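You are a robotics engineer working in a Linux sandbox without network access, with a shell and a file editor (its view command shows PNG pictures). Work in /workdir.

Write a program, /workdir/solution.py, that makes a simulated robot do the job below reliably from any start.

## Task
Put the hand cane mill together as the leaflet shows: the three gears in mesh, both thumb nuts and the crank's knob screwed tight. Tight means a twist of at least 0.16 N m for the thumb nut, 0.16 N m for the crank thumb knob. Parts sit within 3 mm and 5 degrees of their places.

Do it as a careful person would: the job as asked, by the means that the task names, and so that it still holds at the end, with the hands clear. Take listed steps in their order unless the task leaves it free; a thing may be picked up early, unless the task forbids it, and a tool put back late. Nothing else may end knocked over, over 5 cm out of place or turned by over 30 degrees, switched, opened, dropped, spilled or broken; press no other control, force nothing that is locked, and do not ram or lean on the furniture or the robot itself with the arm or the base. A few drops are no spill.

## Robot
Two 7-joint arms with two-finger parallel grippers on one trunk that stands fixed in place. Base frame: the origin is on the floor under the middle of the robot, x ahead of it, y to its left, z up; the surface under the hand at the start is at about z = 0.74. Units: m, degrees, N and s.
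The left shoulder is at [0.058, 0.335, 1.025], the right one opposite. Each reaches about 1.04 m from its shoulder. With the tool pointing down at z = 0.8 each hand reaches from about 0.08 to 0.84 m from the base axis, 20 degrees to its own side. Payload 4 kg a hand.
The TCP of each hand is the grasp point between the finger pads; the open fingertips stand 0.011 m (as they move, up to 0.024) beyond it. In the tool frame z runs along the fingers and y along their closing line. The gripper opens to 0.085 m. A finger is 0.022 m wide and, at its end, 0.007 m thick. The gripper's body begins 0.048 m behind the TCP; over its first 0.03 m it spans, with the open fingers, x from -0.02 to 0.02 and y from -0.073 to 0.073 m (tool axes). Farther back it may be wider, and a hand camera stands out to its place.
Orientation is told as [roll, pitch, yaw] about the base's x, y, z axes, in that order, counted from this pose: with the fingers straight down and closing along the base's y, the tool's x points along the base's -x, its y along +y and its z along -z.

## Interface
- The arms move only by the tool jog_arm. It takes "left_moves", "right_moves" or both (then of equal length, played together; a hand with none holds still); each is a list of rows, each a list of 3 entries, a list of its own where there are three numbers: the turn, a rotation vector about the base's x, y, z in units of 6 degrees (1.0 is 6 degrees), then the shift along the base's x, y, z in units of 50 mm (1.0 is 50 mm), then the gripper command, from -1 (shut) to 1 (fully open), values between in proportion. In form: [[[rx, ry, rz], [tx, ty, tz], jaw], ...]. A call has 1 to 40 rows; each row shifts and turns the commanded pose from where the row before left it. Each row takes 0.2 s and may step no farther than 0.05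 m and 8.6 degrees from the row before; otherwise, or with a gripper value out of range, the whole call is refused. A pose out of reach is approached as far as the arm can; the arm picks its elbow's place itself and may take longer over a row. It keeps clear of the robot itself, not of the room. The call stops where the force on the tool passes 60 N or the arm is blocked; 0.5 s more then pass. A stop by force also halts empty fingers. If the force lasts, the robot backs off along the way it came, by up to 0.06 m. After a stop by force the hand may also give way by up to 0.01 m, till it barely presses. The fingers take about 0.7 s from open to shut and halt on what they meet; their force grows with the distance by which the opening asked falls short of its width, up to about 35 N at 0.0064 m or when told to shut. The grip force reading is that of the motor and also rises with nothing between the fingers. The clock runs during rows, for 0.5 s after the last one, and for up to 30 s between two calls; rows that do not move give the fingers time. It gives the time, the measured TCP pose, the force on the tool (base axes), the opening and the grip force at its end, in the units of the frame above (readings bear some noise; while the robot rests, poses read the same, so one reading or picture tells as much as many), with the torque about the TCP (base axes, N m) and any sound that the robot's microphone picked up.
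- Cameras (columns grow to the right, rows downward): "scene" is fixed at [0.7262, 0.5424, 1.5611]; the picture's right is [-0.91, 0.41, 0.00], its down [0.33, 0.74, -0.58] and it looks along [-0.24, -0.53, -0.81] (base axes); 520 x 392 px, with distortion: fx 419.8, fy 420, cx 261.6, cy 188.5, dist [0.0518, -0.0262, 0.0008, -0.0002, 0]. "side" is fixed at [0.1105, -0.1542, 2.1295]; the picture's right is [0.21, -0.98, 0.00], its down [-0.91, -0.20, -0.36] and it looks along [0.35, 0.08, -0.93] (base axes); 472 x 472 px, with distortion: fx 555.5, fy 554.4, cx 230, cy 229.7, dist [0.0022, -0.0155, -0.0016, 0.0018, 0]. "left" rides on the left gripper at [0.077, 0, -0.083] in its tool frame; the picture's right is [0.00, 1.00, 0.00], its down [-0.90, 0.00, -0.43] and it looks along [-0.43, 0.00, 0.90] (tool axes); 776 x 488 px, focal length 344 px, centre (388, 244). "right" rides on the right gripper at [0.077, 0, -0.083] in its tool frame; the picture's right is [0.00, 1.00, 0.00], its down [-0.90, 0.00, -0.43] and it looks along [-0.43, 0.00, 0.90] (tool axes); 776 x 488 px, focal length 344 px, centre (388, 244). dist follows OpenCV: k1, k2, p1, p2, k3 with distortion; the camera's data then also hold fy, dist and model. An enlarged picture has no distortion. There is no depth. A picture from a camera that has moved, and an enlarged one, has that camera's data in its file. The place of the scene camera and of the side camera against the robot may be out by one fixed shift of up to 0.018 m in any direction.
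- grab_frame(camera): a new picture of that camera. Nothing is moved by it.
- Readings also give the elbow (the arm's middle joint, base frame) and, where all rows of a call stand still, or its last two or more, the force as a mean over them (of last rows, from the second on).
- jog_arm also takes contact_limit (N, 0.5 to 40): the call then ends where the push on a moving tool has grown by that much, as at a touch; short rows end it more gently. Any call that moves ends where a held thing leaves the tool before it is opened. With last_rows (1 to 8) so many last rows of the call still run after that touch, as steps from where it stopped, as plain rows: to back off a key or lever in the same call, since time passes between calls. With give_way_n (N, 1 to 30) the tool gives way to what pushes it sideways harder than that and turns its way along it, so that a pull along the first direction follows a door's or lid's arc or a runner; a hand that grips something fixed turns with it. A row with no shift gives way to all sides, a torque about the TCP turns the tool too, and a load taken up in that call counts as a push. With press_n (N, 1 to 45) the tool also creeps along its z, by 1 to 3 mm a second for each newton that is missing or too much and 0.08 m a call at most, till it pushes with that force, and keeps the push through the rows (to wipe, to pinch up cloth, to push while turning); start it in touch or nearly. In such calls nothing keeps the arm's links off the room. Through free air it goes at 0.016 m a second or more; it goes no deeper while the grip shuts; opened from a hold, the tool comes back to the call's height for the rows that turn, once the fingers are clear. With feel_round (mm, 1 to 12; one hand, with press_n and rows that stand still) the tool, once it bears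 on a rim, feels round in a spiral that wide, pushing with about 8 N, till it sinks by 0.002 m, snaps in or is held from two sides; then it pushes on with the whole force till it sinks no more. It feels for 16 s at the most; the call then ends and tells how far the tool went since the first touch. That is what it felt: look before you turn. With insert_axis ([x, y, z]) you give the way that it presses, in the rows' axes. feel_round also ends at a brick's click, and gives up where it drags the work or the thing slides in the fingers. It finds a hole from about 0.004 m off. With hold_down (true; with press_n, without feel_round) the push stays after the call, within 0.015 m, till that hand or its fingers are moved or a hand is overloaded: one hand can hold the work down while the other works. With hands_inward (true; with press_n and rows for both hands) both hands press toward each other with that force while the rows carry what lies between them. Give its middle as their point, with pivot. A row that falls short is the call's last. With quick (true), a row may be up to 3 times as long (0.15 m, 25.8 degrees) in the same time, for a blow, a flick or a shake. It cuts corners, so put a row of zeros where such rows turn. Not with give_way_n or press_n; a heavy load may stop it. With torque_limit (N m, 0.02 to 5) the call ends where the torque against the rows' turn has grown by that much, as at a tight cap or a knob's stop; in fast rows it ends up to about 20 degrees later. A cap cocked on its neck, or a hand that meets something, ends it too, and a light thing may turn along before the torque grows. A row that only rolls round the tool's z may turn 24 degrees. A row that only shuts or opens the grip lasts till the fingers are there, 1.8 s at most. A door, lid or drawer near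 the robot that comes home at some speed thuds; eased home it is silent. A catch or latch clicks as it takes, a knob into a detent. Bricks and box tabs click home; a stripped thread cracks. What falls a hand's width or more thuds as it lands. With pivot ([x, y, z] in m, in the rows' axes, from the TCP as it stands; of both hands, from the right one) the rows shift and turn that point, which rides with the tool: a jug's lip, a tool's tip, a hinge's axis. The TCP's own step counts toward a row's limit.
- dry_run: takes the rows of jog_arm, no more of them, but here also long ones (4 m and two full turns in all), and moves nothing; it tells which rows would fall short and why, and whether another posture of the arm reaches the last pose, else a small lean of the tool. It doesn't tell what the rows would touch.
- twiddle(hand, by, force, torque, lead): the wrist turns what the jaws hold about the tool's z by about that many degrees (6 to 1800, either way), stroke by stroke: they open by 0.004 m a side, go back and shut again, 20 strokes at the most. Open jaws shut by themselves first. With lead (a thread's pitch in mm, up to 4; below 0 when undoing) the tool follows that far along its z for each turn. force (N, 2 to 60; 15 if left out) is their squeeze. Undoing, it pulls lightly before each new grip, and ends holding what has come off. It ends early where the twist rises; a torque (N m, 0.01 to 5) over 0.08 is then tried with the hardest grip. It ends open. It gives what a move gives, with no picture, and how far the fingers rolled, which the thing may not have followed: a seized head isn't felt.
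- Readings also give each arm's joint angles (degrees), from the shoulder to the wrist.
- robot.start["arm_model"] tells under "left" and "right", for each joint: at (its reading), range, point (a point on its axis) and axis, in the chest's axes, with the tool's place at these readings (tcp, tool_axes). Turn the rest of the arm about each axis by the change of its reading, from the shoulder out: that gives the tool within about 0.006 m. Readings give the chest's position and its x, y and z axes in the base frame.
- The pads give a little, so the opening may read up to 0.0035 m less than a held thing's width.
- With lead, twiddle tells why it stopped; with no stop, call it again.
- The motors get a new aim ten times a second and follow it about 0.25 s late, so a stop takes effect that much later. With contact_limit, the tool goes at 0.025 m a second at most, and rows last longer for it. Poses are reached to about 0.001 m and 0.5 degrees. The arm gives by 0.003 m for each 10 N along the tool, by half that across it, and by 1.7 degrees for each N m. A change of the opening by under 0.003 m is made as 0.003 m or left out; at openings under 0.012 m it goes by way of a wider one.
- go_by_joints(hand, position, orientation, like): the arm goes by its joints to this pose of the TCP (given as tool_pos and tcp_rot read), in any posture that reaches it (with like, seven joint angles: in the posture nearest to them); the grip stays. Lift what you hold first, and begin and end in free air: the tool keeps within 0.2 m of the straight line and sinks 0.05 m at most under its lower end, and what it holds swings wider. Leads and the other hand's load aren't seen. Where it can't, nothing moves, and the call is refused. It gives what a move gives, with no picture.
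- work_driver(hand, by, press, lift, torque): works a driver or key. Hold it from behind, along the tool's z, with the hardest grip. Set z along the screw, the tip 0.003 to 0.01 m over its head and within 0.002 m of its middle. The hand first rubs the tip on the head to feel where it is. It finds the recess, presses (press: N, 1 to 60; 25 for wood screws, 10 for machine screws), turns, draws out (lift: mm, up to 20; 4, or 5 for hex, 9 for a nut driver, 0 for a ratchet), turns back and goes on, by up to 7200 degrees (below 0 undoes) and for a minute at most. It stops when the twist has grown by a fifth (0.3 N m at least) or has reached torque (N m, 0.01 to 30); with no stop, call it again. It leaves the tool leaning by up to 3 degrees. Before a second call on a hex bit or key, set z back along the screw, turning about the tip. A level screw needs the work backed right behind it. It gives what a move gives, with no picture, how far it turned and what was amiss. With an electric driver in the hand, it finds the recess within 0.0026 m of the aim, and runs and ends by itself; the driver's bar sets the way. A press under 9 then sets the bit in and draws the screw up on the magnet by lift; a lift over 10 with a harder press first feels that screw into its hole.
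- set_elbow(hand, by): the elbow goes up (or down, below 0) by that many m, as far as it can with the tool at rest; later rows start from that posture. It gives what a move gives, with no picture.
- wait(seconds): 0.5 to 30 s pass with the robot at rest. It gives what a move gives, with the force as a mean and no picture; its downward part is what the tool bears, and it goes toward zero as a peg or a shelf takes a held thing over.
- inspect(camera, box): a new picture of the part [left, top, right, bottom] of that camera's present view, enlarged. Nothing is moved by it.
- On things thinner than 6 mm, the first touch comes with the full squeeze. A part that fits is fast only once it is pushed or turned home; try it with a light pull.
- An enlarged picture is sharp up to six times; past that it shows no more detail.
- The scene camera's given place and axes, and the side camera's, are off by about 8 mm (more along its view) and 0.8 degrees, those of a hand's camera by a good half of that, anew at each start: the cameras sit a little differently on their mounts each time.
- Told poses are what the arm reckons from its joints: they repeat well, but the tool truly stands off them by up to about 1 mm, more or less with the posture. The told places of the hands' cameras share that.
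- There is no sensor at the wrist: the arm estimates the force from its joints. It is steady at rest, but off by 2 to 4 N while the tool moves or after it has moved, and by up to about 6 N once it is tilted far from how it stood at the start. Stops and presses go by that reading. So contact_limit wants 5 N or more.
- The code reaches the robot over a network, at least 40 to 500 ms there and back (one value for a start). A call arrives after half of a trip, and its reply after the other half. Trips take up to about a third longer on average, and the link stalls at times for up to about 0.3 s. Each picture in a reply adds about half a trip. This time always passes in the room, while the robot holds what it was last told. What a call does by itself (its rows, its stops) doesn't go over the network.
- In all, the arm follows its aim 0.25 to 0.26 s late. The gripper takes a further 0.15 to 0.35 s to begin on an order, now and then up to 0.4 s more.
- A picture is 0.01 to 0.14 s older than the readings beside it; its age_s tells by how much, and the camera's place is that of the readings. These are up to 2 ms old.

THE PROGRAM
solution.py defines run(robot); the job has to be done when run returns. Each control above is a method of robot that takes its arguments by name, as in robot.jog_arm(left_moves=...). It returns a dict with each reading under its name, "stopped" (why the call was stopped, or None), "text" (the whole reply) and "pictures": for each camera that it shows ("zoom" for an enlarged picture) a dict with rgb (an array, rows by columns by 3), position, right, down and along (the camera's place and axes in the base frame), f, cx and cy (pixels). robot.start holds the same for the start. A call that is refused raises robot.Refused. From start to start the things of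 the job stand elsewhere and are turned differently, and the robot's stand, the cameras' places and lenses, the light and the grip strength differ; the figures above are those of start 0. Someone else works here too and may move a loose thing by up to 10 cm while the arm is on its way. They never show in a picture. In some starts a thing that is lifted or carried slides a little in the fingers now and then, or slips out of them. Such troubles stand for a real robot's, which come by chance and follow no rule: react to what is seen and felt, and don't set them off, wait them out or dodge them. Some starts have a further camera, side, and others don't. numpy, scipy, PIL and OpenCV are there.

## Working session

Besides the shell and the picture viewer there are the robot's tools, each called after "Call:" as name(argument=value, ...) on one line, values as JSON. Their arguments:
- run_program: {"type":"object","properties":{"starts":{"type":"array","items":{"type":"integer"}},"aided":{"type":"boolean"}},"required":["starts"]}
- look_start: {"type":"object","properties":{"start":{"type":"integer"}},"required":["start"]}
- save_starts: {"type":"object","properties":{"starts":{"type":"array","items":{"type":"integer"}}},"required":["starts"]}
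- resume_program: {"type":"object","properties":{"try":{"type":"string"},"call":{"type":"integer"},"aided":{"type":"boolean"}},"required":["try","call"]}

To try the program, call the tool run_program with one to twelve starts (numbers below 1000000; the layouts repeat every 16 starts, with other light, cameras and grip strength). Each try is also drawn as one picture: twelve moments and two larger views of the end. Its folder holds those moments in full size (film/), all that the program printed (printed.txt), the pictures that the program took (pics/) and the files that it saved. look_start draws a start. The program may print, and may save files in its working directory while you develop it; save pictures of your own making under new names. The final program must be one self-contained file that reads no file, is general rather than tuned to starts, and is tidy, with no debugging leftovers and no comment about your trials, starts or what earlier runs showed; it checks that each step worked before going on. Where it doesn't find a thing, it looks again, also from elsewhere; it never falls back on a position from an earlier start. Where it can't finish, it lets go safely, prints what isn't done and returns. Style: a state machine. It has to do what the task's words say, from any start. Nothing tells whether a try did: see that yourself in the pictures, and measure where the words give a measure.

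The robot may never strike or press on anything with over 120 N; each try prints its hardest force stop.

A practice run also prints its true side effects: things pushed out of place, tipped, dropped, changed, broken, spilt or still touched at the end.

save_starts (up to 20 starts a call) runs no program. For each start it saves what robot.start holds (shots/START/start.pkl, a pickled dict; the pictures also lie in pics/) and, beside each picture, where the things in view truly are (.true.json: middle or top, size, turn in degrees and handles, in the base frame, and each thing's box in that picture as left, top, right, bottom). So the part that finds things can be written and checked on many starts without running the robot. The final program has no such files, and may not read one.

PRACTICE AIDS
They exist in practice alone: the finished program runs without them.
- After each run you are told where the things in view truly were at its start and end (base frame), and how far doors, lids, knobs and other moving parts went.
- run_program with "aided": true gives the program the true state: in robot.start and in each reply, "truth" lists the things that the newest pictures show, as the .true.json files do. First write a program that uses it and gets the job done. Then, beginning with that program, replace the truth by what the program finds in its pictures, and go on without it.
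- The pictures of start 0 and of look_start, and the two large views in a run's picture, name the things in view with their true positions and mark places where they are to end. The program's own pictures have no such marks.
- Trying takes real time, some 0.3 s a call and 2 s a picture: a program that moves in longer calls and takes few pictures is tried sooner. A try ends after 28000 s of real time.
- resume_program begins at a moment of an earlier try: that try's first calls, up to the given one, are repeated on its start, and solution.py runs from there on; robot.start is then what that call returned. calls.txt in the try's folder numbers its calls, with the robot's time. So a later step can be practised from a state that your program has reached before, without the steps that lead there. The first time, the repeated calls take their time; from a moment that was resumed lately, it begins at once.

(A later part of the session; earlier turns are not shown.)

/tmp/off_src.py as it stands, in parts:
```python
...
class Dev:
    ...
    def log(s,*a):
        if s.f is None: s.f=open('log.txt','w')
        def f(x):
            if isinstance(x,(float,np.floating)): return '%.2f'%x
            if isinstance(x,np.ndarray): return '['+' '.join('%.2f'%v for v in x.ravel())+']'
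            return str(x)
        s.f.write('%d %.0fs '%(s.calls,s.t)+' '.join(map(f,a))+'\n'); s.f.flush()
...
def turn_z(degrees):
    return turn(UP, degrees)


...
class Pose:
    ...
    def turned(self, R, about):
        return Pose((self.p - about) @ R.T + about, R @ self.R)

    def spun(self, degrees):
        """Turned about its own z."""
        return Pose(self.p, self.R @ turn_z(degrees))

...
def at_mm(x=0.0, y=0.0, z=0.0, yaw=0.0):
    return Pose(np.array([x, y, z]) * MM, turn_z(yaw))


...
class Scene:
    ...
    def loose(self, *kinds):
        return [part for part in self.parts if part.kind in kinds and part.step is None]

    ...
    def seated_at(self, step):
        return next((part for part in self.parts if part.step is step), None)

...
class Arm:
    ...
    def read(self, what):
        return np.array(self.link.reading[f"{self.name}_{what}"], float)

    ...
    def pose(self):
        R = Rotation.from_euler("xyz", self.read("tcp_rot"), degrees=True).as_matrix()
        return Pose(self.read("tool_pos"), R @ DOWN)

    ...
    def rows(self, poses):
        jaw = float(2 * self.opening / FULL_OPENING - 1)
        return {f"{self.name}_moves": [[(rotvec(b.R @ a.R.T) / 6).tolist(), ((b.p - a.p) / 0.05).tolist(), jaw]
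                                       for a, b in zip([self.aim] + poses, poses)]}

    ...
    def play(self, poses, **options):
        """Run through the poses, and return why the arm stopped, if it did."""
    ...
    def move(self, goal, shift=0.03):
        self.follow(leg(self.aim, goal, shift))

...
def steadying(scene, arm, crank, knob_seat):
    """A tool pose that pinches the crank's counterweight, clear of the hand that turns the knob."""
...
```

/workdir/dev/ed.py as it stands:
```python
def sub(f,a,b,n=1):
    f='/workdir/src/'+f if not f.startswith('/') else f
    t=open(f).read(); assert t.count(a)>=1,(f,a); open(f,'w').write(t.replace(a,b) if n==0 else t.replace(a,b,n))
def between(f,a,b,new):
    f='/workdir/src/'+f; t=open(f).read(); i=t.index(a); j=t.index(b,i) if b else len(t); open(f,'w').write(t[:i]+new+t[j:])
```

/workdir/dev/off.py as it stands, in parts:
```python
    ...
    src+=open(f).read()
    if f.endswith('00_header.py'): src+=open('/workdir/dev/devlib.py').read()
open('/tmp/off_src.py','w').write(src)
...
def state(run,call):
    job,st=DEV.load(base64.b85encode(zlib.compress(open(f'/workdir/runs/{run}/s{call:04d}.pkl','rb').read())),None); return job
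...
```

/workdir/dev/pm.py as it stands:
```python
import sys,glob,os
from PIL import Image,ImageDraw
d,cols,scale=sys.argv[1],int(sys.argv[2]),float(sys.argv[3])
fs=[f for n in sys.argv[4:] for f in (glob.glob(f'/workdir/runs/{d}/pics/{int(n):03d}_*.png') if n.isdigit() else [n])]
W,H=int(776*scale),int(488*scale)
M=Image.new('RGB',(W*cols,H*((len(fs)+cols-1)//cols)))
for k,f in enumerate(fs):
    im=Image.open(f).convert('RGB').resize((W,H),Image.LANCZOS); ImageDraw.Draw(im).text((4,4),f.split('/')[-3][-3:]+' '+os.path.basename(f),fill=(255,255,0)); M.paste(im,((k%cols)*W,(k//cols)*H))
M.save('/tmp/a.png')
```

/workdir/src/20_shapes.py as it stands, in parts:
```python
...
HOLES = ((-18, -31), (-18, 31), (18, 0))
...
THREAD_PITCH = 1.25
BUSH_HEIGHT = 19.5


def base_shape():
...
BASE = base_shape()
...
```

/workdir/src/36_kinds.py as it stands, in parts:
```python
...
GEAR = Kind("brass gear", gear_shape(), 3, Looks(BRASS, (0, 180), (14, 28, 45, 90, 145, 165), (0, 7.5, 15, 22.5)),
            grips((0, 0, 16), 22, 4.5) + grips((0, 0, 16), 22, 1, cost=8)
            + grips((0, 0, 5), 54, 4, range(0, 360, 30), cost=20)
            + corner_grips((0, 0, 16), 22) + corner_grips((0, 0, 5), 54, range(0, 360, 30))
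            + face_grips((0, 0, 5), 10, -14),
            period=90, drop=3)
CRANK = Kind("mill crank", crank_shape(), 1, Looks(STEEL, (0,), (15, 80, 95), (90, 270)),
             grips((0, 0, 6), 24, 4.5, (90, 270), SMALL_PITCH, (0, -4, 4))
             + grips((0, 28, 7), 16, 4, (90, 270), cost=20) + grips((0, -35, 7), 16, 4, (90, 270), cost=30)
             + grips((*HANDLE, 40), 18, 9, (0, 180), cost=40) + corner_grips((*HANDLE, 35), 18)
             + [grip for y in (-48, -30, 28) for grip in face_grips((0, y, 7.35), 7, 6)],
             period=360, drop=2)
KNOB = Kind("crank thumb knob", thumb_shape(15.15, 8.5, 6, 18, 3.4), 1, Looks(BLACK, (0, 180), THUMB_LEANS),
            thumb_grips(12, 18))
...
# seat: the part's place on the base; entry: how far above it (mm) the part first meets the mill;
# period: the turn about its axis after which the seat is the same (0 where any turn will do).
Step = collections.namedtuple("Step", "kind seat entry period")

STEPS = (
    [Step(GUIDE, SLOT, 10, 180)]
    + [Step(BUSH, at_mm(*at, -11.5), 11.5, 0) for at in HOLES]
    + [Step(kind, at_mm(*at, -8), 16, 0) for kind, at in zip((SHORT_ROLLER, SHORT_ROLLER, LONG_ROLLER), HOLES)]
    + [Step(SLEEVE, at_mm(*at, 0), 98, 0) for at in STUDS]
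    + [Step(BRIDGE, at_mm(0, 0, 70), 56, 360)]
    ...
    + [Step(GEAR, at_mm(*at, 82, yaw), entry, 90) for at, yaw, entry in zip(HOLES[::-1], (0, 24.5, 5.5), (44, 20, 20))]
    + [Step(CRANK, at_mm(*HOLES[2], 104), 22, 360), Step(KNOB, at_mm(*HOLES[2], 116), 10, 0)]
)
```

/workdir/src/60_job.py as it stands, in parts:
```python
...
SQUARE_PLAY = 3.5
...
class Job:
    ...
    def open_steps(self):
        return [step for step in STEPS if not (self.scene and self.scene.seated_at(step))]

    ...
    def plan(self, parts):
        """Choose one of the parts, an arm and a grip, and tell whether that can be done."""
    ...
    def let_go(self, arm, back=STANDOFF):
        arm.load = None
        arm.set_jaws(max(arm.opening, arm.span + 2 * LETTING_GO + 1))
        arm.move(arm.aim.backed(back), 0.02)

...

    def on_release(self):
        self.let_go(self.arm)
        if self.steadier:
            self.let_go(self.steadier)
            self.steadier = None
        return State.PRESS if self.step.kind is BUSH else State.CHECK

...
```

Call:
run_program(starts=[203,204,205,206,207,208,209,211,212,215,218])

```text
start 203: the program ran to its end; ended at 1968 s after 802 calls; force stops 0; side effects: none; picture: runs/033_start203/film.png
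truly, at the start (base frame, m): bronze bush middle [0.46, 0.197, 0.758], turned 11.0 degrees; long roller middle [0.717, 0.125, 0.815], turned 105.0 degrees; brass gear middle [0.537, -0.344, 0.759], turned 115.0 degrees; bronze bush middle [0.541, 0.211, 0.758], turned 27.0 degrees; short roller middle [0.731, 0.277, 0.762], turned -7.0 degrees; brass gear middle [0.447, -0.442, 0.757], turned 39.0 degrees; bronze bush middle [0.448, -0.145, 0.752], turned 112.0 degrees; short roller middle [0.744, -0.049, 0.803], turned -25.0 degrees; brass gear middle [0.534, -0.459, 0.759], turned -161.0 degrees; cane guide middle [0.618, 0.02, 0.779], turned -90.0 degrees; mill bridge middle [0.718, -0.445, 0.761], turned -90.0 degrees; spacer sleeve middle [0.62, 0.199, 0.783], turned -93.0 degrees; spacer sleeve middle [0.721, 0.053, 0.783], turned -109.0 degrees; mill crank middle [0.613, -0.399, 0.776], turned -90.0 degrees; thumb nut middle [0.531, 0.001, 0.755], turned 5.0 degrees; thumb nut middle [0.464, -0.09, 0.755], turned 72.0 degrees
truly, at the end (base frame, m): bronze bush middle [0.611, -0.21, 0.768], turned 16.0 degrees; long roller middle [0.647, -0.18, 0.829], turned -6.0 degrees; brass gear middle [0.647, -0.18, 0.863], turned 87.0 degrees; bronze bush middle [0.611, -0.148, 0.768], turned 6.0 degrees; short roller middle [0.611, -0.149, 0.817], turned -69.0 degrees; brass gear middle [0.611, -0.21, 0.863], turned 95.0 degrees; bronze bush middle [0.647, -0.18, 0.768], turned -49.0 degrees; short roller middle [0.611, -0.21, 0.817], turned 2.0 degrees; brass gear middle [0.612, -0.149, 0.863], turned -156.0 degrees; cane guide middle [0.659, -0.13, 0.801], turned 139.0 degrees; mill bridge middle [0.629, -0.179, 0.845], turned -90.0 degrees; spacer sleeve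 middle [0.629, -0.098, 0.805], turned -112.0 degrees; spacer sleeve middle [0.629, -0.262, 0.805], turned -98.0 degrees; mill crank middle [0.647, -0.184, 0.902], turned -90.0 degrees; thumb nut middle [0.629, -0.098, 0.857], turned -138.0 degrees; thumb nut middle [0.629, -0.262, 0.857], turned -88.0 degrees
take: the thumb nut is not between the fingers
examine: a part has been moved

start 204: the program ran to its end; ended at 2421 s after 890 calls; force stops 0; side effects: none; picture: runs/033_start204/film.png
truly, at the start (base frame, m): bronze bush middle [0.514, 0.195, 0.758], turned 87.0 degrees; long roller middle [0.723, 0.088, 0.815], turned -172.0 degrees; brass gear middle [0.505, -0.267, 0.758], turned -96.0 degrees; bronze bush middle [0.591, 0.239, 0.752], turned 129.0 degrees; short roller middle [0.731, 0.156, 0.803], turned 85.0 degrees; brass gear middle [0.556, -0.464, 0.759], turned 15.0 degrees; bronze bush middle [0.464, -0.004, 0.75], turned -15.0 degrees; short roller middle [0.793, -0.044, 0.803], turned 160.0 degrees; brass gear middle [0.463, -0.434, 0.751], turned 97.0 degrees; cane guide middle [0.668, 0.02, 0.779], turned -90.0 degrees; mill bridge middle [0.768, -0.445, 0.761], turned -90.0 degrees; spacer sleeve middle [0.843, 0.206, 0.775], turned -159.0 degrees; spacer sleeve middle [0.641, 0.206, 0.783], turned 135.0 degrees; mill crank middle [0.663, -0.399, 0.776], turned -90.0 degrees; thumb nut middle [0.524, -0.1, 0.755], turned 50.0 degrees; thumb nut middle [0.438, -0.335, 0.747], turned -75.0 degrees
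truly, at the end (base frame, m): bronze bush middle [0.661, -0.21, 0.768], turned 20.0 degrees; long roller middle [0.697, -0.179, 0.829], turned 174.0 degrees; brass gear middle [0.661, -0.211, 0.863], turned -173.0 degrees; bronze bush middle [0.661, -0.149, 0.768], turned 11.0 degrees; short roller middle [0.661, -0.211, 0.817], turned 93.0 degrees; brass gear middle [0.697, -0.18, 0.863], turned -4.0 degrees; bronze bush middle [0.697, -0.179, 0.768], turned -173.0 degrees; short roller middle [0.661, -0.149, 0.817], turned -153.0 degrees; brass gear middle [0.661, -0.149, 0.863], turned 115.0 degrees; cane guide middle [0.71, -0.13, 0.801], turned 139.0 degrees; mill bridge middle [0.678, -0.18, 0.845], turned -90.0 degrees; spacer sleeve middle [0.679, -0.261, 0.805], turned -128.0 degrees; spacer sleeve middle [0.679, -0.098, 0.805], turned -65.0 degrees; mill crank middle [0.697, -0.184, 0.902], turned -90.0 degrees; thumb nut middle [0.679, -0.262, 0.857], turned -155.0 degrees; thumb nut middle [0.679, -0.098, 0.857], turned 161.0 degrees
pass: the left arm was stopped: stopped in row 20 (left hand): the held thing left the tool; the commanded pose is now the measured one
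carry: the right arm was stopped: stopped in row 6 (right hand): the held thing left the tool; the commanded pose is now the measured one
take: the thumb nut is not between the fingers
examine: the thumb nut is not where it was
carry: the brass gear has shifted in the fingers

start 205: the program ran to its end; ended at 1941 s after 813 calls; force stops 0; side effects: none; picture: runs/033_start205/film.png
truly, at the start (base frame, m): bronze bush middle [0.443, 0.241, 0.75], turned -89.0 degrees; long roller middle [0.868, 0.093, 0.762], turned 90.0 degrees; brass gear middle [0.426, -0.253, 0.751], turned 151.0 degrees; bronze bush middle [0.446, 0.093, 0.75], turned 111.0 degrees; short roller middle [0.669, 0.204, 0.803], turned 43.0 degrees; brass gear middle [0.466, -0.448, 0.759], turned -67.0 degrees; bronze bush middle [0.552, 0.028, 0.758], turned -146.0 degrees; short roller middle [0.832, -0.047, 0.762], turned 22.0 degrees; brass gear middle [0.538, -0.533, 0.759], turned 78.0 degrees; cane guide middle [0.618, 0.02, 0.779], turned -90.0 degrees; mill bridge middle [0.718, -0.445, 0.761], turned -90.0 degrees; spacer sleeve middle [0.792, 0.232, 0.775], turned 14.0 degrees; spacer sleeve middle [0.764, 0.151, 0.783], turned -148.0 degrees; mill crank middle [0.632, -0.393, 0.776], turned -94.0 degrees; thumb nut middle [0.5, -0.051, 0.755], turned 56.0 degrees; thumb nut middle [0.549, -0.348, 0.755], turned -65.0 degrees
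truly, at the end (base frame, m): bronze bush middle [0.647, -0.179, 0.768], turned -104.0 degrees; long roller middle [0.647, -0.179, 0.829], turned -5.0 degrees; brass gear middle [0.611, -0.211, 0.863], turned -174.0 degrees; bronze bush middle [0.611, -0.148, 0.768], turned 103.0 degrees; short roller middle [0.611, -0.211, 0.817], turned 9.0 degrees; brass gear middle [0.612, -0.149, 0.863], turned -66.0 degrees; bronze bush middle [0.611, -0.211, 0.768], turned -132.0 degrees; short roller middle [0.611, -0.149, 0.817], turned 112.0 degrees; brass gear middle [0.647, -0.18, 0.863], turned 89.0 degrees; cane guide middle [0.66, -0.13, 0.801], turned 138.0 degrees; mill bridge middle [0.629, -0.18, 0.845], turned -90.0 degrees; spacer sleeve middle [0.629, -0.098, 0.805], turned -23.0 degrees; spacer sleeve middle [0.629, -0.261, 0.805], turned -123.0 degrees; mill crank middle [0.647, -0.184, 0.902], turned -89.0 degrees; thumb nut middle [0.629, -0.262, 0.857], turned -89.0 degrees; thumb nut middle [0.629, -0.098, 0.857], turned -175.0 degrees
take: the right arm was stopped: stopped in row 6 (right hand): the held thing left the tool; the commanded pose is now the measured one

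start 206: the program ran to its end; ended at 2077 s after 892 calls; force stops 0; side effects: none; picture: runs/033_start206/film.png
truly, at the start (base frame, m): bronze bush middle [0.409, 0.205, 0.75], turned 130.0 degrees; long roller middle [0.622, 0.213, 0.77], turned 68.0 degrees; brass gear middle [0.45, -0.204, 0.757], turned 162.0 degrees; bronze bush middle [0.366, 0.095, 0.75], turned 113.0 degrees; short roller middle [0.793, 0.12, 0.795], turned -118.0 degrees; brass gear middle [0.505, -0.515, 0.759], turned -94.0 degrees; bronze bush middle [0.505, 0.022, 0.758], turned -57.0 degrees; short roller middle [0.754, -0.022, 0.803], turned -177.0 degrees; brass gear middle [0.34, -0.429, 0.751], turned -103.0 degrees; cane guide middle [0.618, 0.02, 0.779], turned -90.0 degrees; mill bridge middle [0.718, -0.445, 0.761], turned -90.0 degrees; spacer sleeve middle [0.56, 0.27, 0.748], turned -84.0 degrees; spacer sleeve middle [0.656, 0.104, 0.783], turned -36.0 degrees; mill crank middle [0.613, -0.399, 0.776], turned -90.0 degrees; thumb nut middle [0.573, 0.038, 0.755], turned -150.0 degrees; thumb nut middle [0.496, -0.134, 0.755], turned -64.0 degrees
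truly, at the end (base frame, m): bronze bush middle [0.647, -0.179, 0.768], turned -55.0 degrees; long roller middle [0.647, -0.179, 0.829], turned -5.0 degrees; brass gear middle [0.61, -0.209, 0.863], turned -174.0 degrees; bronze bush middle [0.61, -0.21, 0.768], turned 117.0 degrees; short roller middle [0.611, -0.148, 0.817], turned -153.0 degrees; brass gear middle [0.647, -0.179, 0.863], turned -94.0 degrees; bronze bush middle [0.611, -0.148, 0.768], turned -75.0 degrees; short roller middle [0.61, -0.21, 0.817], turned -172.0 degrees; brass gear middle [0.611, -0.148, 0.863], turned -156.0 degrees; cane guide middle [0.66, -0.13, 0.801], turned 138.0 degrees; mill bridge middle [0.628, -0.18, 0.845], turned -90.0 degrees; spacer sleeve middle [0.629, -0.097, 0.805], turned -19.0 degrees; spacer sleeve middle [0.628, -0.261, 0.805], turned -41.0 degrees; mill crank middle [0.647, -0.183, 0.902], turned -90.0 degrees; thumb nut middle [0.629, -0.097, 0.857], turned 72.0 degrees; thumb nut middle [0.629, -0.261, 0.857], turned 143.0 degrees
pass: the left arm was stopped: stopped in row 12 (left hand): the held thing left the tool; the commanded pose is now the measured one
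pass: the left arm was stopped: stopped in row 4 (left hand): the held thing left the tool; the commanded pose is now the measured one
carry: the right arm was stopped: stopped in row 5 (right hand): the held thing left the tool; the commanded pose is now the measured one
carry: the mill crank has shifted in the fingers

start 207: the program ran to its end; ended at 1880 s after 796 calls; force stops 0; side effects: none; picture: runs/033_start207/film.png
truly, at the start (base frame, m): bronze bush middle [0.49, 0.215, 0.75], turned -54.0 degrees; long roller middle [0.838, 0.243, 0.807], turned 59.0 degrees; brass gear middle [0.529, -0.179, 0.759], turned 25.0 degrees; bronze bush middle [0.542, 0.226, 0.758], turned 101.0 degrees; short roller middle [0.69, 0.187, 0.803], turned -62.0 degrees; brass gear middle [0.572, -0.412, 0.759], turned 37.0 degrees; bronze bush middle [0.512, 0.14, 0.758], turned -64.0 degrees; short roller middle [0.736, 0.071, 0.803], turned 58.0 degrees; brass gear middle [0.454, -0.314, 0.751], turned -150.0 degrees; cane guide middle [0.668, 0.12, 0.779], turned -90.0 degrees; mill bridge middle [0.768, -0.345, 0.761], turned -90.0 degrees; spacer sleeve middle [0.636, 0.27, 0.783], turned -120.0 degrees; spacer sleeve middle [0.753, 0.208, 0.783], turned 126.0 degrees; mill crank middle [0.663, -0.299, 0.776], turned -90.0 degrees; thumb nut middle [0.625, 0.133, 0.755], turned 6.0 degrees; thumb nut middle [0.475, -0.08, 0.747], turned 26.0 degrees
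truly, at the end (base frame, m): bronze bush middle [0.697, -0.079, 0.768], turned -75.0 degrees; long roller middle [0.697, -0.08, 0.829], turned 84.0 degrees; brass gear middle [0.662, -0.05, 0.863], turned 28.0 degrees; bronze bush middle [0.661, -0.05, 0.768], turned 138.0 degrees; short roller middle [0.661, -0.112, 0.817], turned -82.0 degrees; brass gear middle [0.697, -0.08, 0.863], turned 82.0 degrees; bronze bush middle [0.66, -0.111, 0.768], turned -57.0 degrees; short roller middle [0.661, -0.05, 0.817], turned 27.0 degrees; brass gear middle [0.66, -0.112, 0.863], turned -171.0 degrees; cane guide middle [0.709, -0.03, 0.801], turned -41.0 degrees; mill bridge middle [0.679, -0.081, 0.845], turned -90.0 degrees; spacer sleeve middle [0.679, 0.002, 0.805], turned -146.0 degrees; spacer sleeve middle [0.678, -0.162, 0.805], turned 103.0 degrees; mill crank middle [0.697, -0.084, 0.902], turned -90.0 degrees; thumb nut middle [0.678, 0.002, 0.857], turned -119.0 degrees; thumb nut middle [0.678, -0.162, 0.857], turned -130.0 degrees
take: the bronze bush is not between the fingers
examine: the bronze bush is not where it was
examine: the long roller was taken for another roller

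start 208: the program ran to its end; ended at 1912 s after 767 calls; force stops 0; side effects: none; picture: runs/033_start208/film.png
truly, at the start (base frame, m): bronze bush middle [0.491, 0.281, 0.75], turned 171.0 degrees; long roller middle [0.831, 0.286, 0.807], turned 102.0 degrees; brass gear middle [0.446, -0.266, 0.751], turned 167.0 degrees; bronze bush middle [0.536, 0.225, 0.758], turned 165.0 degrees; short roller middle [0.722, 0.149, 0.803], turned -92.0 degrees; brass gear middle [0.413, -0.378, 0.751], turned -175.0 degrees; bronze bush middle [0.589, 0.093, 0.758], turned 178.0 degrees; short roller middle [0.73, 0.084, 0.803], turned -178.0 degrees; brass gear middle [0.563, -0.481, 0.759], turned -90.0 degrees; cane guide middle [0.668, 0.07, 0.779], turned -90.0 degrees; mill bridge middle [0.768, -0.395, 0.761], turned -90.0 degrees; spacer sleeve middle [0.779, 0.166, 0.783], turned -54.0 degrees; spacer sleeve middle [0.651, 0.131, 0.783], turned -176.0 degrees; mill crank middle [0.663, -0.349, 0.776], turned -90.0 degrees; thumb nut middle [0.526, 0.102, 0.755], turned 97.0 degrees; thumb nut middle [0.551, -0.291, 0.755], turned 53.0 degrees
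truly, at the end (base frame, m): bronze bush middle [0.697, -0.13, 0.768], turned -140.0 degrees; long roller middle [0.697, -0.13, 0.829], turned 85.0 degrees; brass gear middle [0.661, -0.098, 0.863], turned 114.0 degrees; bronze bush middle [0.661, -0.098, 0.768], turned 138.0 degrees; short roller middle [0.661, -0.16, 0.817], turned -172.0 degrees; brass gear middle [0.661, -0.16, 0.863], turned -174.0 degrees; bronze bush middle [0.661, -0.16, 0.768], turned -166.0 degrees; short roller middle [0.661, -0.098, 0.817], turned -158.0 degrees; brass gear middle [0.697, -0.13, 0.863], turned -90.0 degrees; cane guide middle [0.71, -0.08, 0.801], turned 140.0 degrees; mill bridge middle [0.679, -0.13, 0.845], turned -90.0 degrees; spacer sleeve middle [0.679, -0.048, 0.805], turned -81.0 degrees; spacer sleeve middle [0.679, -0.212, 0.805], turned 177.0 degrees; mill crank middle [0.697, -0.134, 0.902], turned -89.0 degrees; thumb nut middle [0.678, -0.048, 0.857], turned -49.0 degrees; thumb nut middle [0.678, -0.212, 0.857], turned -70.0 degrees
take: the bronze bush is not between the fingers
examine: the bronze bush is not where it was

start 209: the program ran to its end; ended at 1863 s after 776 calls; force stops 0; side effects: none; picture: runs/033_start209/film.png
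truly, at the start (base frame, m): bronze bush middle [0.626, 0.191, 0.758], turned 8.0 degrees; long roller middle [0.888, 0.269, 0.807], turned 136.0 degrees; brass gear middle [0.433, -0.316, 0.751], turned 162.0 degrees; bronze bush middle [0.542, 0.147, 0.75], turned -164.0 degrees; short roller middle [0.722, 0.138, 0.803], turned -106.0 degrees; brass gear middle [0.605, -0.369, 0.759], turned 55.0 degrees; bronze bush middle [0.521, -0.091, 0.75], turned -15.0 degrees; short roller middle [0.84, 0.012, 0.803], turned 94.0 degrees; brass gear middle [0.676, -0.516, 0.759], turned 7.0 degrees; cane guide middle [0.718, 0.07, 0.779], turned -90.0 degrees; mill bridge middle [0.818, -0.395, 0.761], turned -90.0 degrees; spacer sleeve middle [0.738, 0.262, 0.783], turned -73.0 degrees; spacer sleeve middle [0.696, 0.248, 0.783], turned -4.0 degrees; mill crank middle [0.707, -0.329, 0.776], turned -77.0 degrees; thumb nut middle [0.445, -0.24, 0.747], turned 63.0 degrees; thumb nut middle [0.547, 0.001, 0.749], turned -172.0 degrees
truly, at the end (base frame, m): bronze bush middle [0.711, -0.098, 0.768], turned -14.0 degrees; long roller middle [0.747, -0.129, 0.829], turned 85.0 degrees; brass gear middle [0.711, -0.16, 0.863], turned -175.0 degrees; bronze bush middle [0.711, -0.16, 0.768], turned -176.0 degrees; short roller middle [0.711, -0.16, 0.817], turned -172.0 degrees; brass gear middle [0.711, -0.098, 0.863], turned 22.0 degrees; short roller middle [0.711, -0.098, 0.817], turned 27.0 degrees; brass gear middle [0.747, -0.13, 0.863], turned -1.0 degrees; cane guide middle [0.76, -0.08, 0.801], turned -42.0 degrees; mill bridge middle [0.729, -0.129, 0.845], turned -90.0 degrees; spacer sleeve middle [0.729, -0.047, 0.805], turned -80.0 degrees; spacer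 sleeve middle [0.728, -0.211, 0.805], turned 26.0 degrees; mill crank middle [0.747, -0.134, 0.902], turned -89.0 degrees; thumb nut middle [0.729, -0.211, 0.857], turned -90.0 degrees; thumb nut middle [0.729, -0.047, 0.857], turned -59.0 degrees; crank thumb knob middle [0.747, -0.129, 0.895], turned 153.0 degrees
screw: the thumb nut is not between the fingers
check: the thumb nut is not home

start 211: the program ran to its end; ended at 1929 s after 767 calls; force stops 0; side effects: none; picture: runs/033_start211/film.png
truly, at the start (base frame, m): bronze bush middle [0.528, 0.177, 0.758], turned 101.0 degrees; long roller middle [0.85, 0.159, 0.807], turned -122.0 degrees; brass gear middle [0.43, -0.041, 0.751], turned -25.0 degrees; bronze bush middle [0.402, 0.164, 0.75], turned 120.0 degrees; short roller middle [0.686, 0.245, 0.803], turned 2.0 degrees; brass gear middle [0.544, -0.363, 0.759], turned 171.0 degrees; bronze bush middle [0.439, 0.043, 0.75], turned -139.0 degrees; short roller middle [0.679, 0.131, 0.77], turned -156.0 degrees; brass gear middle [0.535, -0.457, 0.759], turned -99.0 degrees; cane guide middle [0.618, 0.07, 0.779], turned -90.0 degrees; mill bridge middle [0.718, -0.395, 0.761], turned -90.0 degrees; spacer sleeve middle [0.761, 0.141, 0.783], turned 152.0 degrees; spacer sleeve middle [0.64, 0.159, 0.783], turned 146.0 degrees; mill crank middle [0.593, -0.271, 0.776], turned -176.0 degrees; thumb nut middle [0.548, 0.04, 0.755], turned -35.0 degrees; thumb nut middle [0.447, -0.164, 0.749], turned -150.0 degrees
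truly, at the end (base frame, m): bronze bush middle [0.647, -0.129, 0.768], turned 76.0 degrees; long roller middle [0.647, -0.129, 0.829], turned 175.0 degrees; brass gear middle [0.611, -0.099, 0.863], turned -64.0 degrees; bronze bush middle [0.611, -0.16, 0.768], turned 111.0 degrees; short roller middle [0.611, -0.16, 0.817], turned 3.0 degrees; brass gear middle [0.611, -0.16, 0.863], turned -173.0 degrees; bronze bush middle [0.61, -0.099, 0.768], turned -127.0 degrees; short roller middle [0.61, -0.099, 0.817], turned 27.0 degrees; brass gear middle [0.647, -0.13, 0.863], turned -94.0 degrees; cane guide middle [0.659, -0.08, 0.801], turned 139.0 degrees; mill bridge middle [0.629, -0.13, 0.845], turned -90.0 degrees; spacer sleeve middle [0.629, -0.048, 0.805], turned 114.0 degrees; spacer sleeve middle [0.629, -0.211, 0.805], turned 148.0 degrees; mill crank middle [0.647, -0.134, 0.902], turned -89.0 degrees; thumb nut middle [0.628, -0.212, 0.857], turned 167.0 degrees; thumb nut middle [0.628, -0.048, 0.857], turned -163.0 degrees
aim: the bronze bush has shifted in the fingers
carry: the short roller has shifted in the fingers

start 212: the program ran to its end; ended at 1871 s after 755 calls; force stops 0; side effects: none; picture: runs/033_start212/film.png
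truly, at the start (base frame, m): bronze bush middle [0.337, 0.132, 0.75], turned 36.0 degrees; long roller middle [0.661, 0.083, 0.815], turned -108.0 degrees; brass gear middle [0.477, -0.21, 0.759], turned -16.0 degrees; bronze bush middle [0.393, 0.117, 0.75], turned -69.0 degrees; short roller middle [0.791, 0.207, 0.795], turned -32.0 degrees; brass gear middle [0.417, -0.417, 0.751], turned 158.0 degrees; bronze bush middle [0.507, -0.041, 0.758], turned 92.0 degrees; short roller middle [0.718, 0.0, 0.804], turned -90.0 degrees; brass gear middle [0.536, -0.523, 0.759], turned 155.0 degrees; cane guide middle [0.618, 0.02, 0.779], turned -90.0 degrees; mill bridge middle [0.718, -0.445, 0.761], turned -90.0 degrees; spacer sleeve middle [0.601, 0.184, 0.783], turned 76.0 degrees; spacer sleeve middle [0.582, 0.105, 0.783], turned 57.0 degrees; mill crank middle [0.586, -0.394, 0.776], turned -16.0 degrees; thumb nut middle [0.374, -0.068, 0.747], turned -178.0 degrees; thumb nut middle [0.495, 0.032, 0.755], turned -11.0 degrees
truly, at the end (base frame, m): bronze bush middle [0.611, -0.148, 0.768], turned -1.0 degrees; long roller middle [0.647, -0.18, 0.829], turned -96.0 degrees; brass gear middle [0.647, -0.18, 0.863], turned -2.0 degrees; bronze bush middle [0.611, -0.211, 0.768], turned -150.0 degrees; short roller middle [0.611, -0.148, 0.817], turned -63.0 degrees; brass gear middle [0.611, -0.21, 0.863], turned -174.0 degrees; bronze bush middle [0.647, -0.18, 0.768], turned 89.0 degrees; short roller middle [0.611, -0.211, 0.817], turned -87.0 degrees; brass gear middle [0.611, -0.148, 0.863], turned 115.0 degrees; cane guide middle [0.659, -0.129, 0.801], turned 139.0 degrees; mill bridge middle [0.629, -0.18, 0.845], turned -90.0 degrees; spacer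 sleeve middle [0.629, -0.097, 0.805], turned 67.0 degrees; spacer sleeve middle [0.629, -0.262, 0.805], turned 8.0 degrees; mill crank middle [0.647, -0.184, 0.902], turned -90.0 degrees; thumb nut middle [0.628, -0.098, 0.857], turned 26.0 degrees; thumb nut middle [0.628, -0.262, 0.857], turned -177.0 degrees
carry: the crank thumb knob has shifted in the fingers

start 215: the program ran to its end; ended at 1957 s after 821 calls; force stops 0; side effects: none; picture: runs/033_start215/film.png
truly, at the start (base frame, m): bronze bush middle [0.476, 0.082, 0.758], turned 33.0 degrees; long roller middle [0.67, 0.137, 0.807], turned 121.0 degrees; brass gear middle [0.438, -0.404, 0.755], turned 140.0 degrees; bronze bush middle [0.503, -0.011, 0.758], turned 87.0 degrees; short roller middle [0.742, 0.201, 0.762], turned 180.0 degrees; brass gear middle [0.56, -0.627, 0.759], turned 40.0 degrees; bronze bush middle [0.474, -0.061, 0.758], turned -133.0 degrees; short roller middle [0.745, -0.07, 0.803], turned -165.0 degrees; brass gear middle [0.373, -0.545, 0.751], turned -74.0 degrees; cane guide middle [0.618, -0.08, 0.779], turned -90.0 degrees; mill bridge middle [0.718, -0.545, 0.761], turned -90.0 degrees; spacer sleeve middle [0.7, 0.006, 0.783], turned 126.0 degrees; spacer sleeve middle [0.635, -0.033, 0.783], turned -79.0 degrees; mill crank middle [0.613, -0.499, 0.776], turned -90.0 degrees; thumb nut middle [0.468, -0.282, 0.755], turned -14.0 degrees; thumb nut middle [0.394, -0.168, 0.747], turned 82.0 degrees
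truly, at the end (base frame, m): bronze bush middle [0.647, -0.279, 0.768], turned 17.0 degrees; long roller middle [0.647, -0.279, 0.829], turned 84.0 degrees; brass gear middle [0.61, -0.311, 0.863], turned -171.0 degrees; bronze bush middle [0.61, -0.311, 0.768], turned 30.0 degrees; short roller middle [0.611, -0.248, 0.817], turned 112.0 degrees; brass gear middle [0.647, -0.279, 0.863], turned 84.0 degrees; bronze bush middle [0.611, -0.248, 0.768], turned -162.0 degrees; short roller middle [0.611, -0.311, 0.817], turned -177.0 degrees; brass gear middle [0.611, -0.248, 0.863], turned -64.0 degrees; cane guide middle [0.659, -0.23, 0.801], turned 139.0 degrees; mill bridge middle [0.628, -0.279, 0.845], turned -90.0 degrees; spacer sleeve middle [0.628, -0.198, 0.805], turned 166.0 degrees; spacer sleeve middle [0.629, -0.362, 0.805], turned -127.0 degrees; mill crank middle [0.647, -0.283, 0.902], turned -90.0 degrees; thumb nut middle [0.628, -0.362, 0.857], turned -173.0 degrees; thumb nut middle [0.628, -0.198, 0.857], turned -97.0 degrees
check: the mill bridge is not home
take: the thumb nut is not between the fingers
examine: the thumb nut is not where it was

start 218: the program ran to its end; ended at 2060 s after 821 calls; force stops 0; side effects: none; picture: runs/033_start218/film.png
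truly, at the start (base frame, m): bronze bush middle [0.361, 0.166, 0.75], turned -10.0 degrees; long roller middle [0.698, 0.29, 0.807], turned -46.0 degrees; brass gear middle [0.518, -0.057, 0.759], turned 38.0 degrees; bronze bush middle [0.595, 0.149, 0.758], turned -177.0 degrees; short roller middle [0.806, 0.216, 0.77], turned -22.0 degrees; brass gear middle [0.443, -0.388, 0.751], turned -58.0 degrees; bronze bush middle [0.436, 0.009, 0.75], turned -19.0 degrees; short roller middle [0.795, -0.028, 0.803], turned -156.0 degrees; brass gear middle [0.622, -0.445, 0.759], turned -125.0 degrees; cane guide middle [0.668, 0.07, 0.779], turned -90.0 degrees; mill bridge middle [0.768, -0.395, 0.761], turned -90.0 degrees; spacer sleeve middle [0.653, 0.134, 0.783], turned 106.0 degrees; spacer sleeve middle [0.847, 0.172, 0.775], turned -95.0 degrees; mill crank middle [0.643, -0.355, 0.776], turned -169.0 degrees; thumb nut middle [0.493, -0.225, 0.747], turned -51.0 degrees; thumb nut middle [0.71, 0.112, 0.755], turned -100.0 degrees
truly, at the end (base frame, m): bronze bush middle [0.662, -0.16, 0.768], turned -15.0 degrees; long roller middle [0.698, -0.128, 0.829], turned -95.0 degrees; brass gear middle [0.662, -0.099, 0.863], turned 26.0 degrees; bronze bush middle [0.698, -0.129, 0.768], turned 165.0 degrees; short roller middle [0.661, -0.099, 0.817], turned 27.0 degrees; brass gear middle [0.661, -0.16, 0.863], turned -83.0 degrees; bronze bush middle [0.661, -0.099, 0.768], turned -45.0 degrees; short roller middle [0.661, -0.16, 0.817], turned -171.0 degrees; brass gear middle [0.698, -0.128, 0.863], turned 177.0 degrees; cane guide middle [0.71, -0.079, 0.801], turned -41.0 degrees; mill bridge middle [0.68, -0.129, 0.845], turned -90.0 degrees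; spacer sleeve middle [0.68, -0.211, 0.805], turned 107.0 degrees; spacer sleeve middle [0.679, -0.047, 0.805], turned -135.0 degrees; mill crank middle [0.698, -0.133, 0.902], turned -89.0 degrees; thumb nut middle [0.679, -0.211, 0.857], turned -157.0 degrees; thumb nut middle [0.679, -0.047, 0.857], turned 133.0 degrees
take: the bronze bush is not between the fingers
examine: the bronze bush is not where it was
screw: the thumb nut is not between the fingers
check: the thumb nut is not home
```

```bash
cd /workdir; cmp solution.py bak/solution_k.py && echo same; python3 dev/pm.py x 4 0.45 $(for d in runs/033_start*; do ls /workdir/$d/pics/*zoom.png | sort -V | tail -1; done); ls runs/033_start203 runs/033_start203/film; for d in runs/033_start*; do echo $d $(grep -c twiddle $d/calls.txt) $(grep -c "not done" $d/printed.txt); done; grep twiddle runs/033_start209/calls.txt | cut -c1-260 | tail -12
```

```text
same
runs/033_start203:
calls.txt
film
film.png
pics
printed.txt
solution.py

runs/033_start203/film:
00_0s.png
01_43s.png
02_97s.png
03_182s.png
04_275s.png
05_450s.png
06_630s.png
07_966s.png
08_1165s.png
09_1374s.png
10_1696s.png
11_1968s.png
runs/033_start203 15 0
runs/033_start204 15 0
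runs/033_start205 15 0
runs/033_start206 15 0
runs/033_start207 15 0
runs/033_start208 15 0
runs/033_start209 17 0
runs/033_start211 15 0
runs/033_start212 15 0
runs/033_start215 15 0
runs/033_start218 16 0
537 1120.0 s twiddle
541 1183.1 s twiddle
545 1245.8 s twiddle
563 1281.7 s twiddle
567 1342.0 s twiddle
573 1361.4 s twiddle
743 1602.0 s twiddle
747 1666.0 s twiddle
751 1729.2 s twiddle
755 1792.5 s twiddle
759 1822.1 s twiddle
765 1841.8 s twiddle
```

View /workdir/runs/033_start204/film.png

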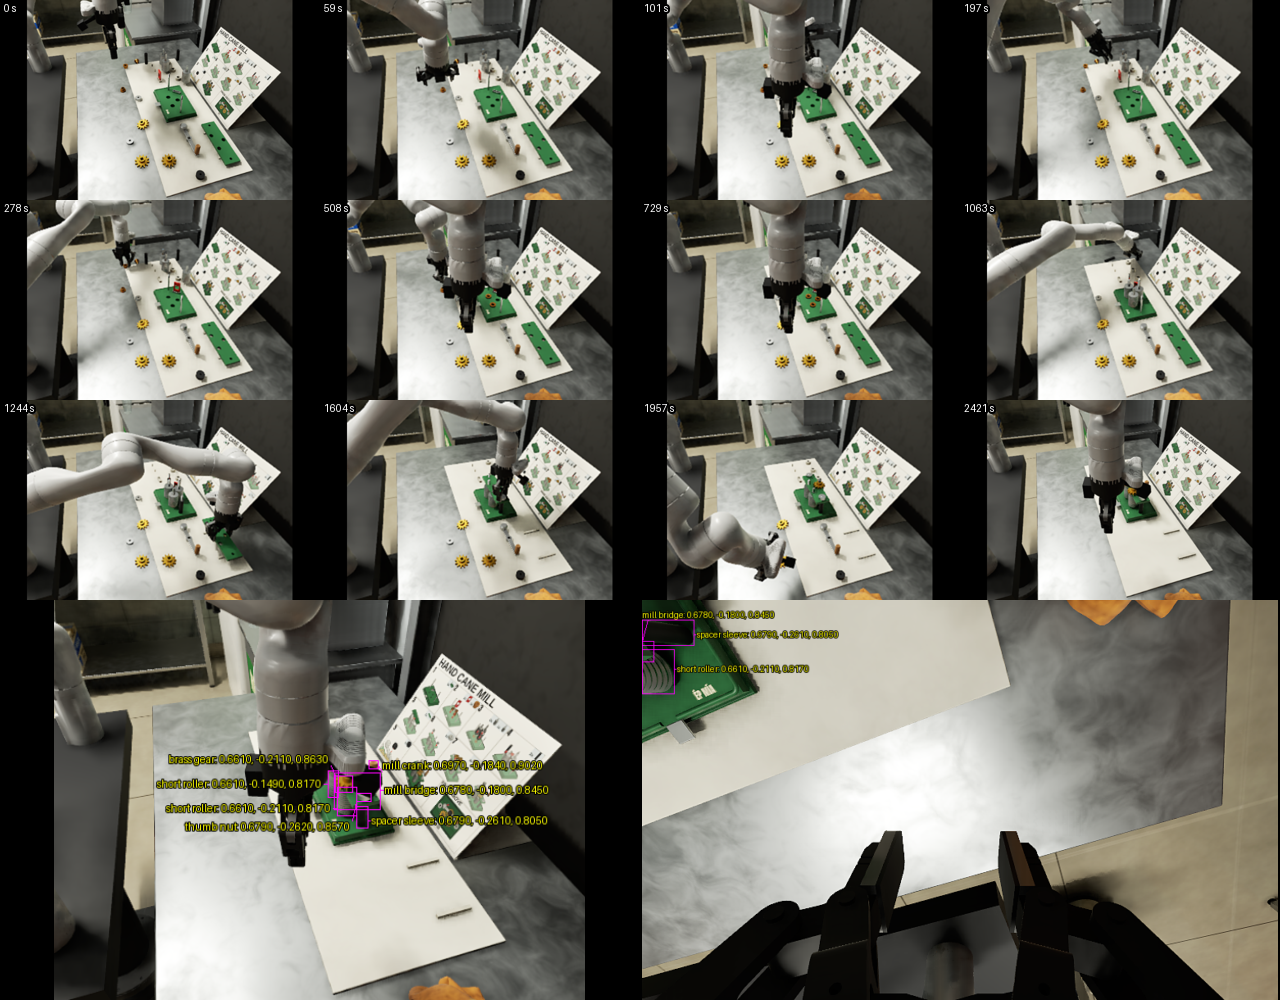

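View /tmp/a.png

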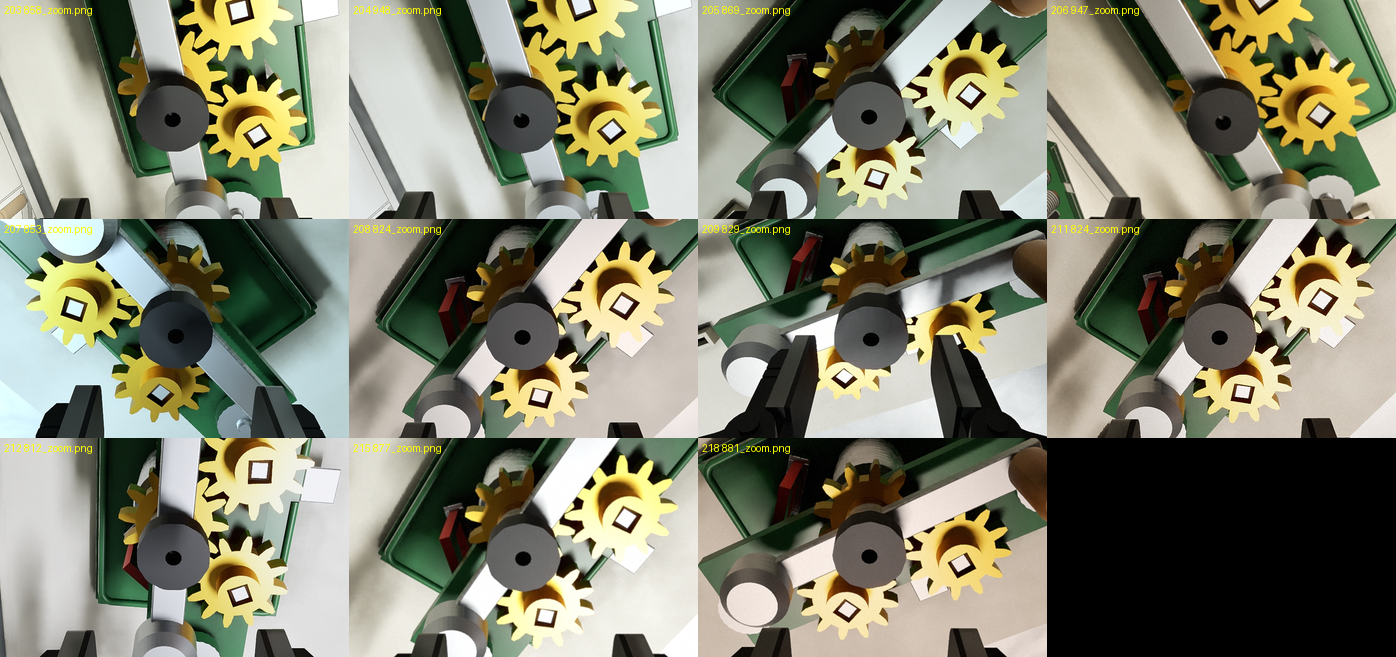

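```bash
cd /workdir; cat > dev/spin.py <<'EOF'
# end yaws (deg) copied from the run's reply: crank, long roller, rear gear, (-y gear, roller), (+y gear, roller)
import sys, numpy as np
R033={203:(-90,-6,87,95,2,-156,-69),204:(-90,174,-4,-173,93,115,-153),205:(-89,-5,89,-174,9,-66,112),206:(-90,-5,-94,-174,-172,-156,-153),
207:(-90,84,82,-171,-82,28,27),208:(-89,85,-90,-174,-172,114,-158),209:(-89,85,-1,-175,-172,22,27),211:(-89,175,-94,-173,3,-64,27),
212:(-90,-96,-2,-174,-87,115,-63),215:(-90,84,84,-171,-177,-64,112),218:(-89,-95,177,-83,-171,26,27)}
w=lambda a:(a+45)%90-45
def show(R):
    print('start crank roller gear | crank-roller gear-roller | front gears on their rollers')
    for s,(c,r,g,a,ar,b,br) in R.items(): print(s,'%4d %4d %4d | %4d %4d | %4d %4d'%(w(c),w(r),w(g),w(c-r),w(g-r),w(a-ar),w(b-br)))
if __name__=='__main__': show(R033)
EOF
python3 dev/spin.py; grep -n "SQUARE_PLAY" src/*.py; grep -n "def turned" -A8 src/10_geometry.py; grep -n "def spun" -A4 src/10_geometry.py
```

```text
start crank roller gear | crank-roller gear-roller | front gears on their rollers
203    0   -6   -3 |    6    3 |    3    3
204    0   -6   -4 |    6    2 |    4   -2
205    1   -5   -1 |    6    4 |   -3    2
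206    0   -5   -4 |    5    1 |   -2   -3
207    0   -6   -8 |    6   -2 |    1    1
208    1   -5    0 |    6    5 |   -2    2
209    1   -5   -1 |    6    4 |   -3   -5
211    1   -5   -4 |    6    1 |    4   -1
212    0   -6   -2 |    6    4 |    3   -2
215    0   -6   -6 |    6    0 |    6    4
218    1   -5   -3 |    6    2 |   -2   -1
src/60_job.py:5:SQUARE_PLAY = 3.5
src/60_job.py:391:            overshoot = np.sign(self.keying) * min(abs(self.keying), SQUARE_PLAY)
82:    def turned(self, R, about):
83-        return Pose((self.p - about) @ R.T + about, R @ self.R)
84-
85-    def spun(self, degrees):
86-        """Turned about its own z."""
87-        return Pose(self.p, self.R @ turn_z(degrees))
88-
89-    def gap(self, other):
90-        """Distance in m and angle in degrees to another pose."""
85:    def spun(self, degrees):
86-        """Turned about its own z."""
87-        return Pose(self.p, self.R @ turn_z(degrees))
88-
89-    def gap(self, other):
```

```bash
cd /workdir; python3 - <<'EOF'
import sys; sys.path.insert(0,'/workdir/dev')
from ed import *
sub('60_job.py','SQUARE_PLAY = 3.5\n','')
sub('20_shapes.py','BUSH_HEIGHT = 19.5\n','BUSH_HEIGHT = 19.5\nSQUARE_PLAY = 5.5  # degrees, either way, of a square bore on its shaft\n')
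sub('36_kinds.py','''    + [Step(CRANK, at_mm(*HOLES[2], 104), 22, 360), Step(KNOB,''','''    + [Step(CRANK, at_mm(*HOLES[2], 104, SQUARE_PLAY), 22, 360), Step(KNOB,''')
sub('36_kinds.py','''(0 where any turn will do).
''','''(0 where any turn will do).
# The crank goes on with its play taken up against the knob's twist, and is eased back afterward.
''')
sub('60_job.py','''            overshoot = np.sign(self.keying) * min(abs(self.keying), SQUARE_PLAY)
''','''            overshoot = np.sign(self.keying) * SQUARE_PLAY if step.kind is GEAR else 0
''')
sub('60_job.py','''    def on_release(self):
        self.let_go(self.arm)
        if self.steadier:
            self.let_go(self.steadier)
''','''    def ease_crank(self):
        """Turn the crank back toward the middle of its play."""
        arm, crank, degrees = self.steadier, self.scene.seated_at(STEPS[-2]), -0.65 * SQUARE_PLAY
        arm.move(arm.aim.turned(turn_z(degrees), crank.pose.p + arm.bias), 0.002)
        crank.pose = crank.pose.spun(degrees)

    def on_release(self):
        self.let_go(self.arm)
        if self.steadier:
            self.ease_crank()
            self.let_go(self.steadier)
''')
EOF
cat > dev/t90.py <<'EOF'
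exec(open('/workdir/dev/off.py').read())
for run in ('032_start193','032_start196','032_start199','032_start202'):
    L=[l for l in open(f'/workdir/runs/{run}/log.txt') if '== RELEASE crank thumb' in l or '== CHOOSE' in l]
    job=state(run,int([l for l in L if 'RELEASE' in l][-1].split()[0])); sc=job.scene; sc.fixed[2].shape=BASE
    crank=sc.seated_at(STEPS[-2]); arm=job.steadier; y0=crank.pose.yaw; p0=arm.aim.p.copy(); rows=[]
    def call(control,**a): rows.append(a); return dict(stopped=None)
    job.link.call=call; job.ease_crank()
    R=rows[0][arm.name+'_moves']
    print(run,arm.name,'yaw %.1f -> %.1f'%(y0,crank.pose.yaw),'rows',len(R),'turn',sum(np.array(r[0]) for r in R)*6,'shift mm',sum(np.array(r[1]) for r in R)*50,'jaw',R[0][2],'radius',np.hypot(*(p0-crank.pose.p)[:2])*1000)
    # crank planning and steadying with the new seat
    for c in [int(l.split()[0]) for l in L if 'CHOOSE' in l][-3:-2]:
        job=state(run,c); job.scene.fixed[2].shape=BASE; job.step=job.open_steps()[0]
        print('  ',job.step.kind.name,job.plan(job.scene.loose(job.step.kind)),'keying',job.planner.keying)
        k=job.scene.loose(CRANK)[0]; k.pose,k.step=job.scene.base@STEPS[-2].seat,STEPS[-2]
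        print('   steady',[round(float(steadying(job.scene,a,k,job.scene.base@STEPS[-1].seat).cost),1) for a in job.arms])
EOF
python3 dev/t90.py
```

```text
032_start193 left yaw 0.9 -> -2.7 rows 6 turn [ 0.     0.    -3.575] shift mm [ 4.619 -0.074  0.   ] jaw -1.0 radius 73.86324176559678
881 0s plan mill crank right cost 48.40 width 18 28 lean 7.06 at [707.09 -328.46 775.07] tilt 0.23
   mill crank True keying -5.589858726563172
   steady [1.9, inf]
032_start196 left yaw -0.1 -> -3.7 rows 6 turn [ 0.     0.    -3.575] shift mm [ 4.562 -0.147  0.   ] jaw -1.0 radius 72.95939880468659
681 0s plan mill crank right cost 18.58 width 24 34 lean 0.26 at [586.39 -394.02 775.25] tilt 0.26
   mill crank True keying -9.192962804130104
   steady [3.4, 31.6]
032_start199 left yaw 6.2 -> 2.6 rows 6 turn [-0.     0.    -3.575] shift mm [4.461 0.323 0.   ] jaw -1.0 radius 71.8168519409926
744 0s plan mill crank right cost 16.86 width 24 34 lean 0.24 at [612.38 -499.09 775.09] tilt 0.24
   mill crank True keying -5.598437028664847
   steady [7.7, 8.6]
032_start202 left yaw -0.2 -> -3.8 rows 6 turn [ 0.     0.    -3.575] shift mm [ 4.565 -0.215  0.   ] jaw -1.0 radius 73.89667814787992
660 0s plan mill crank right cost 6.20 width 24 34 lean 0.32 at [642.76 -354.31 776.28] tilt 0.32
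   mill crank True keying -5.628337919274998
   steady [2.4, 82.3]
```

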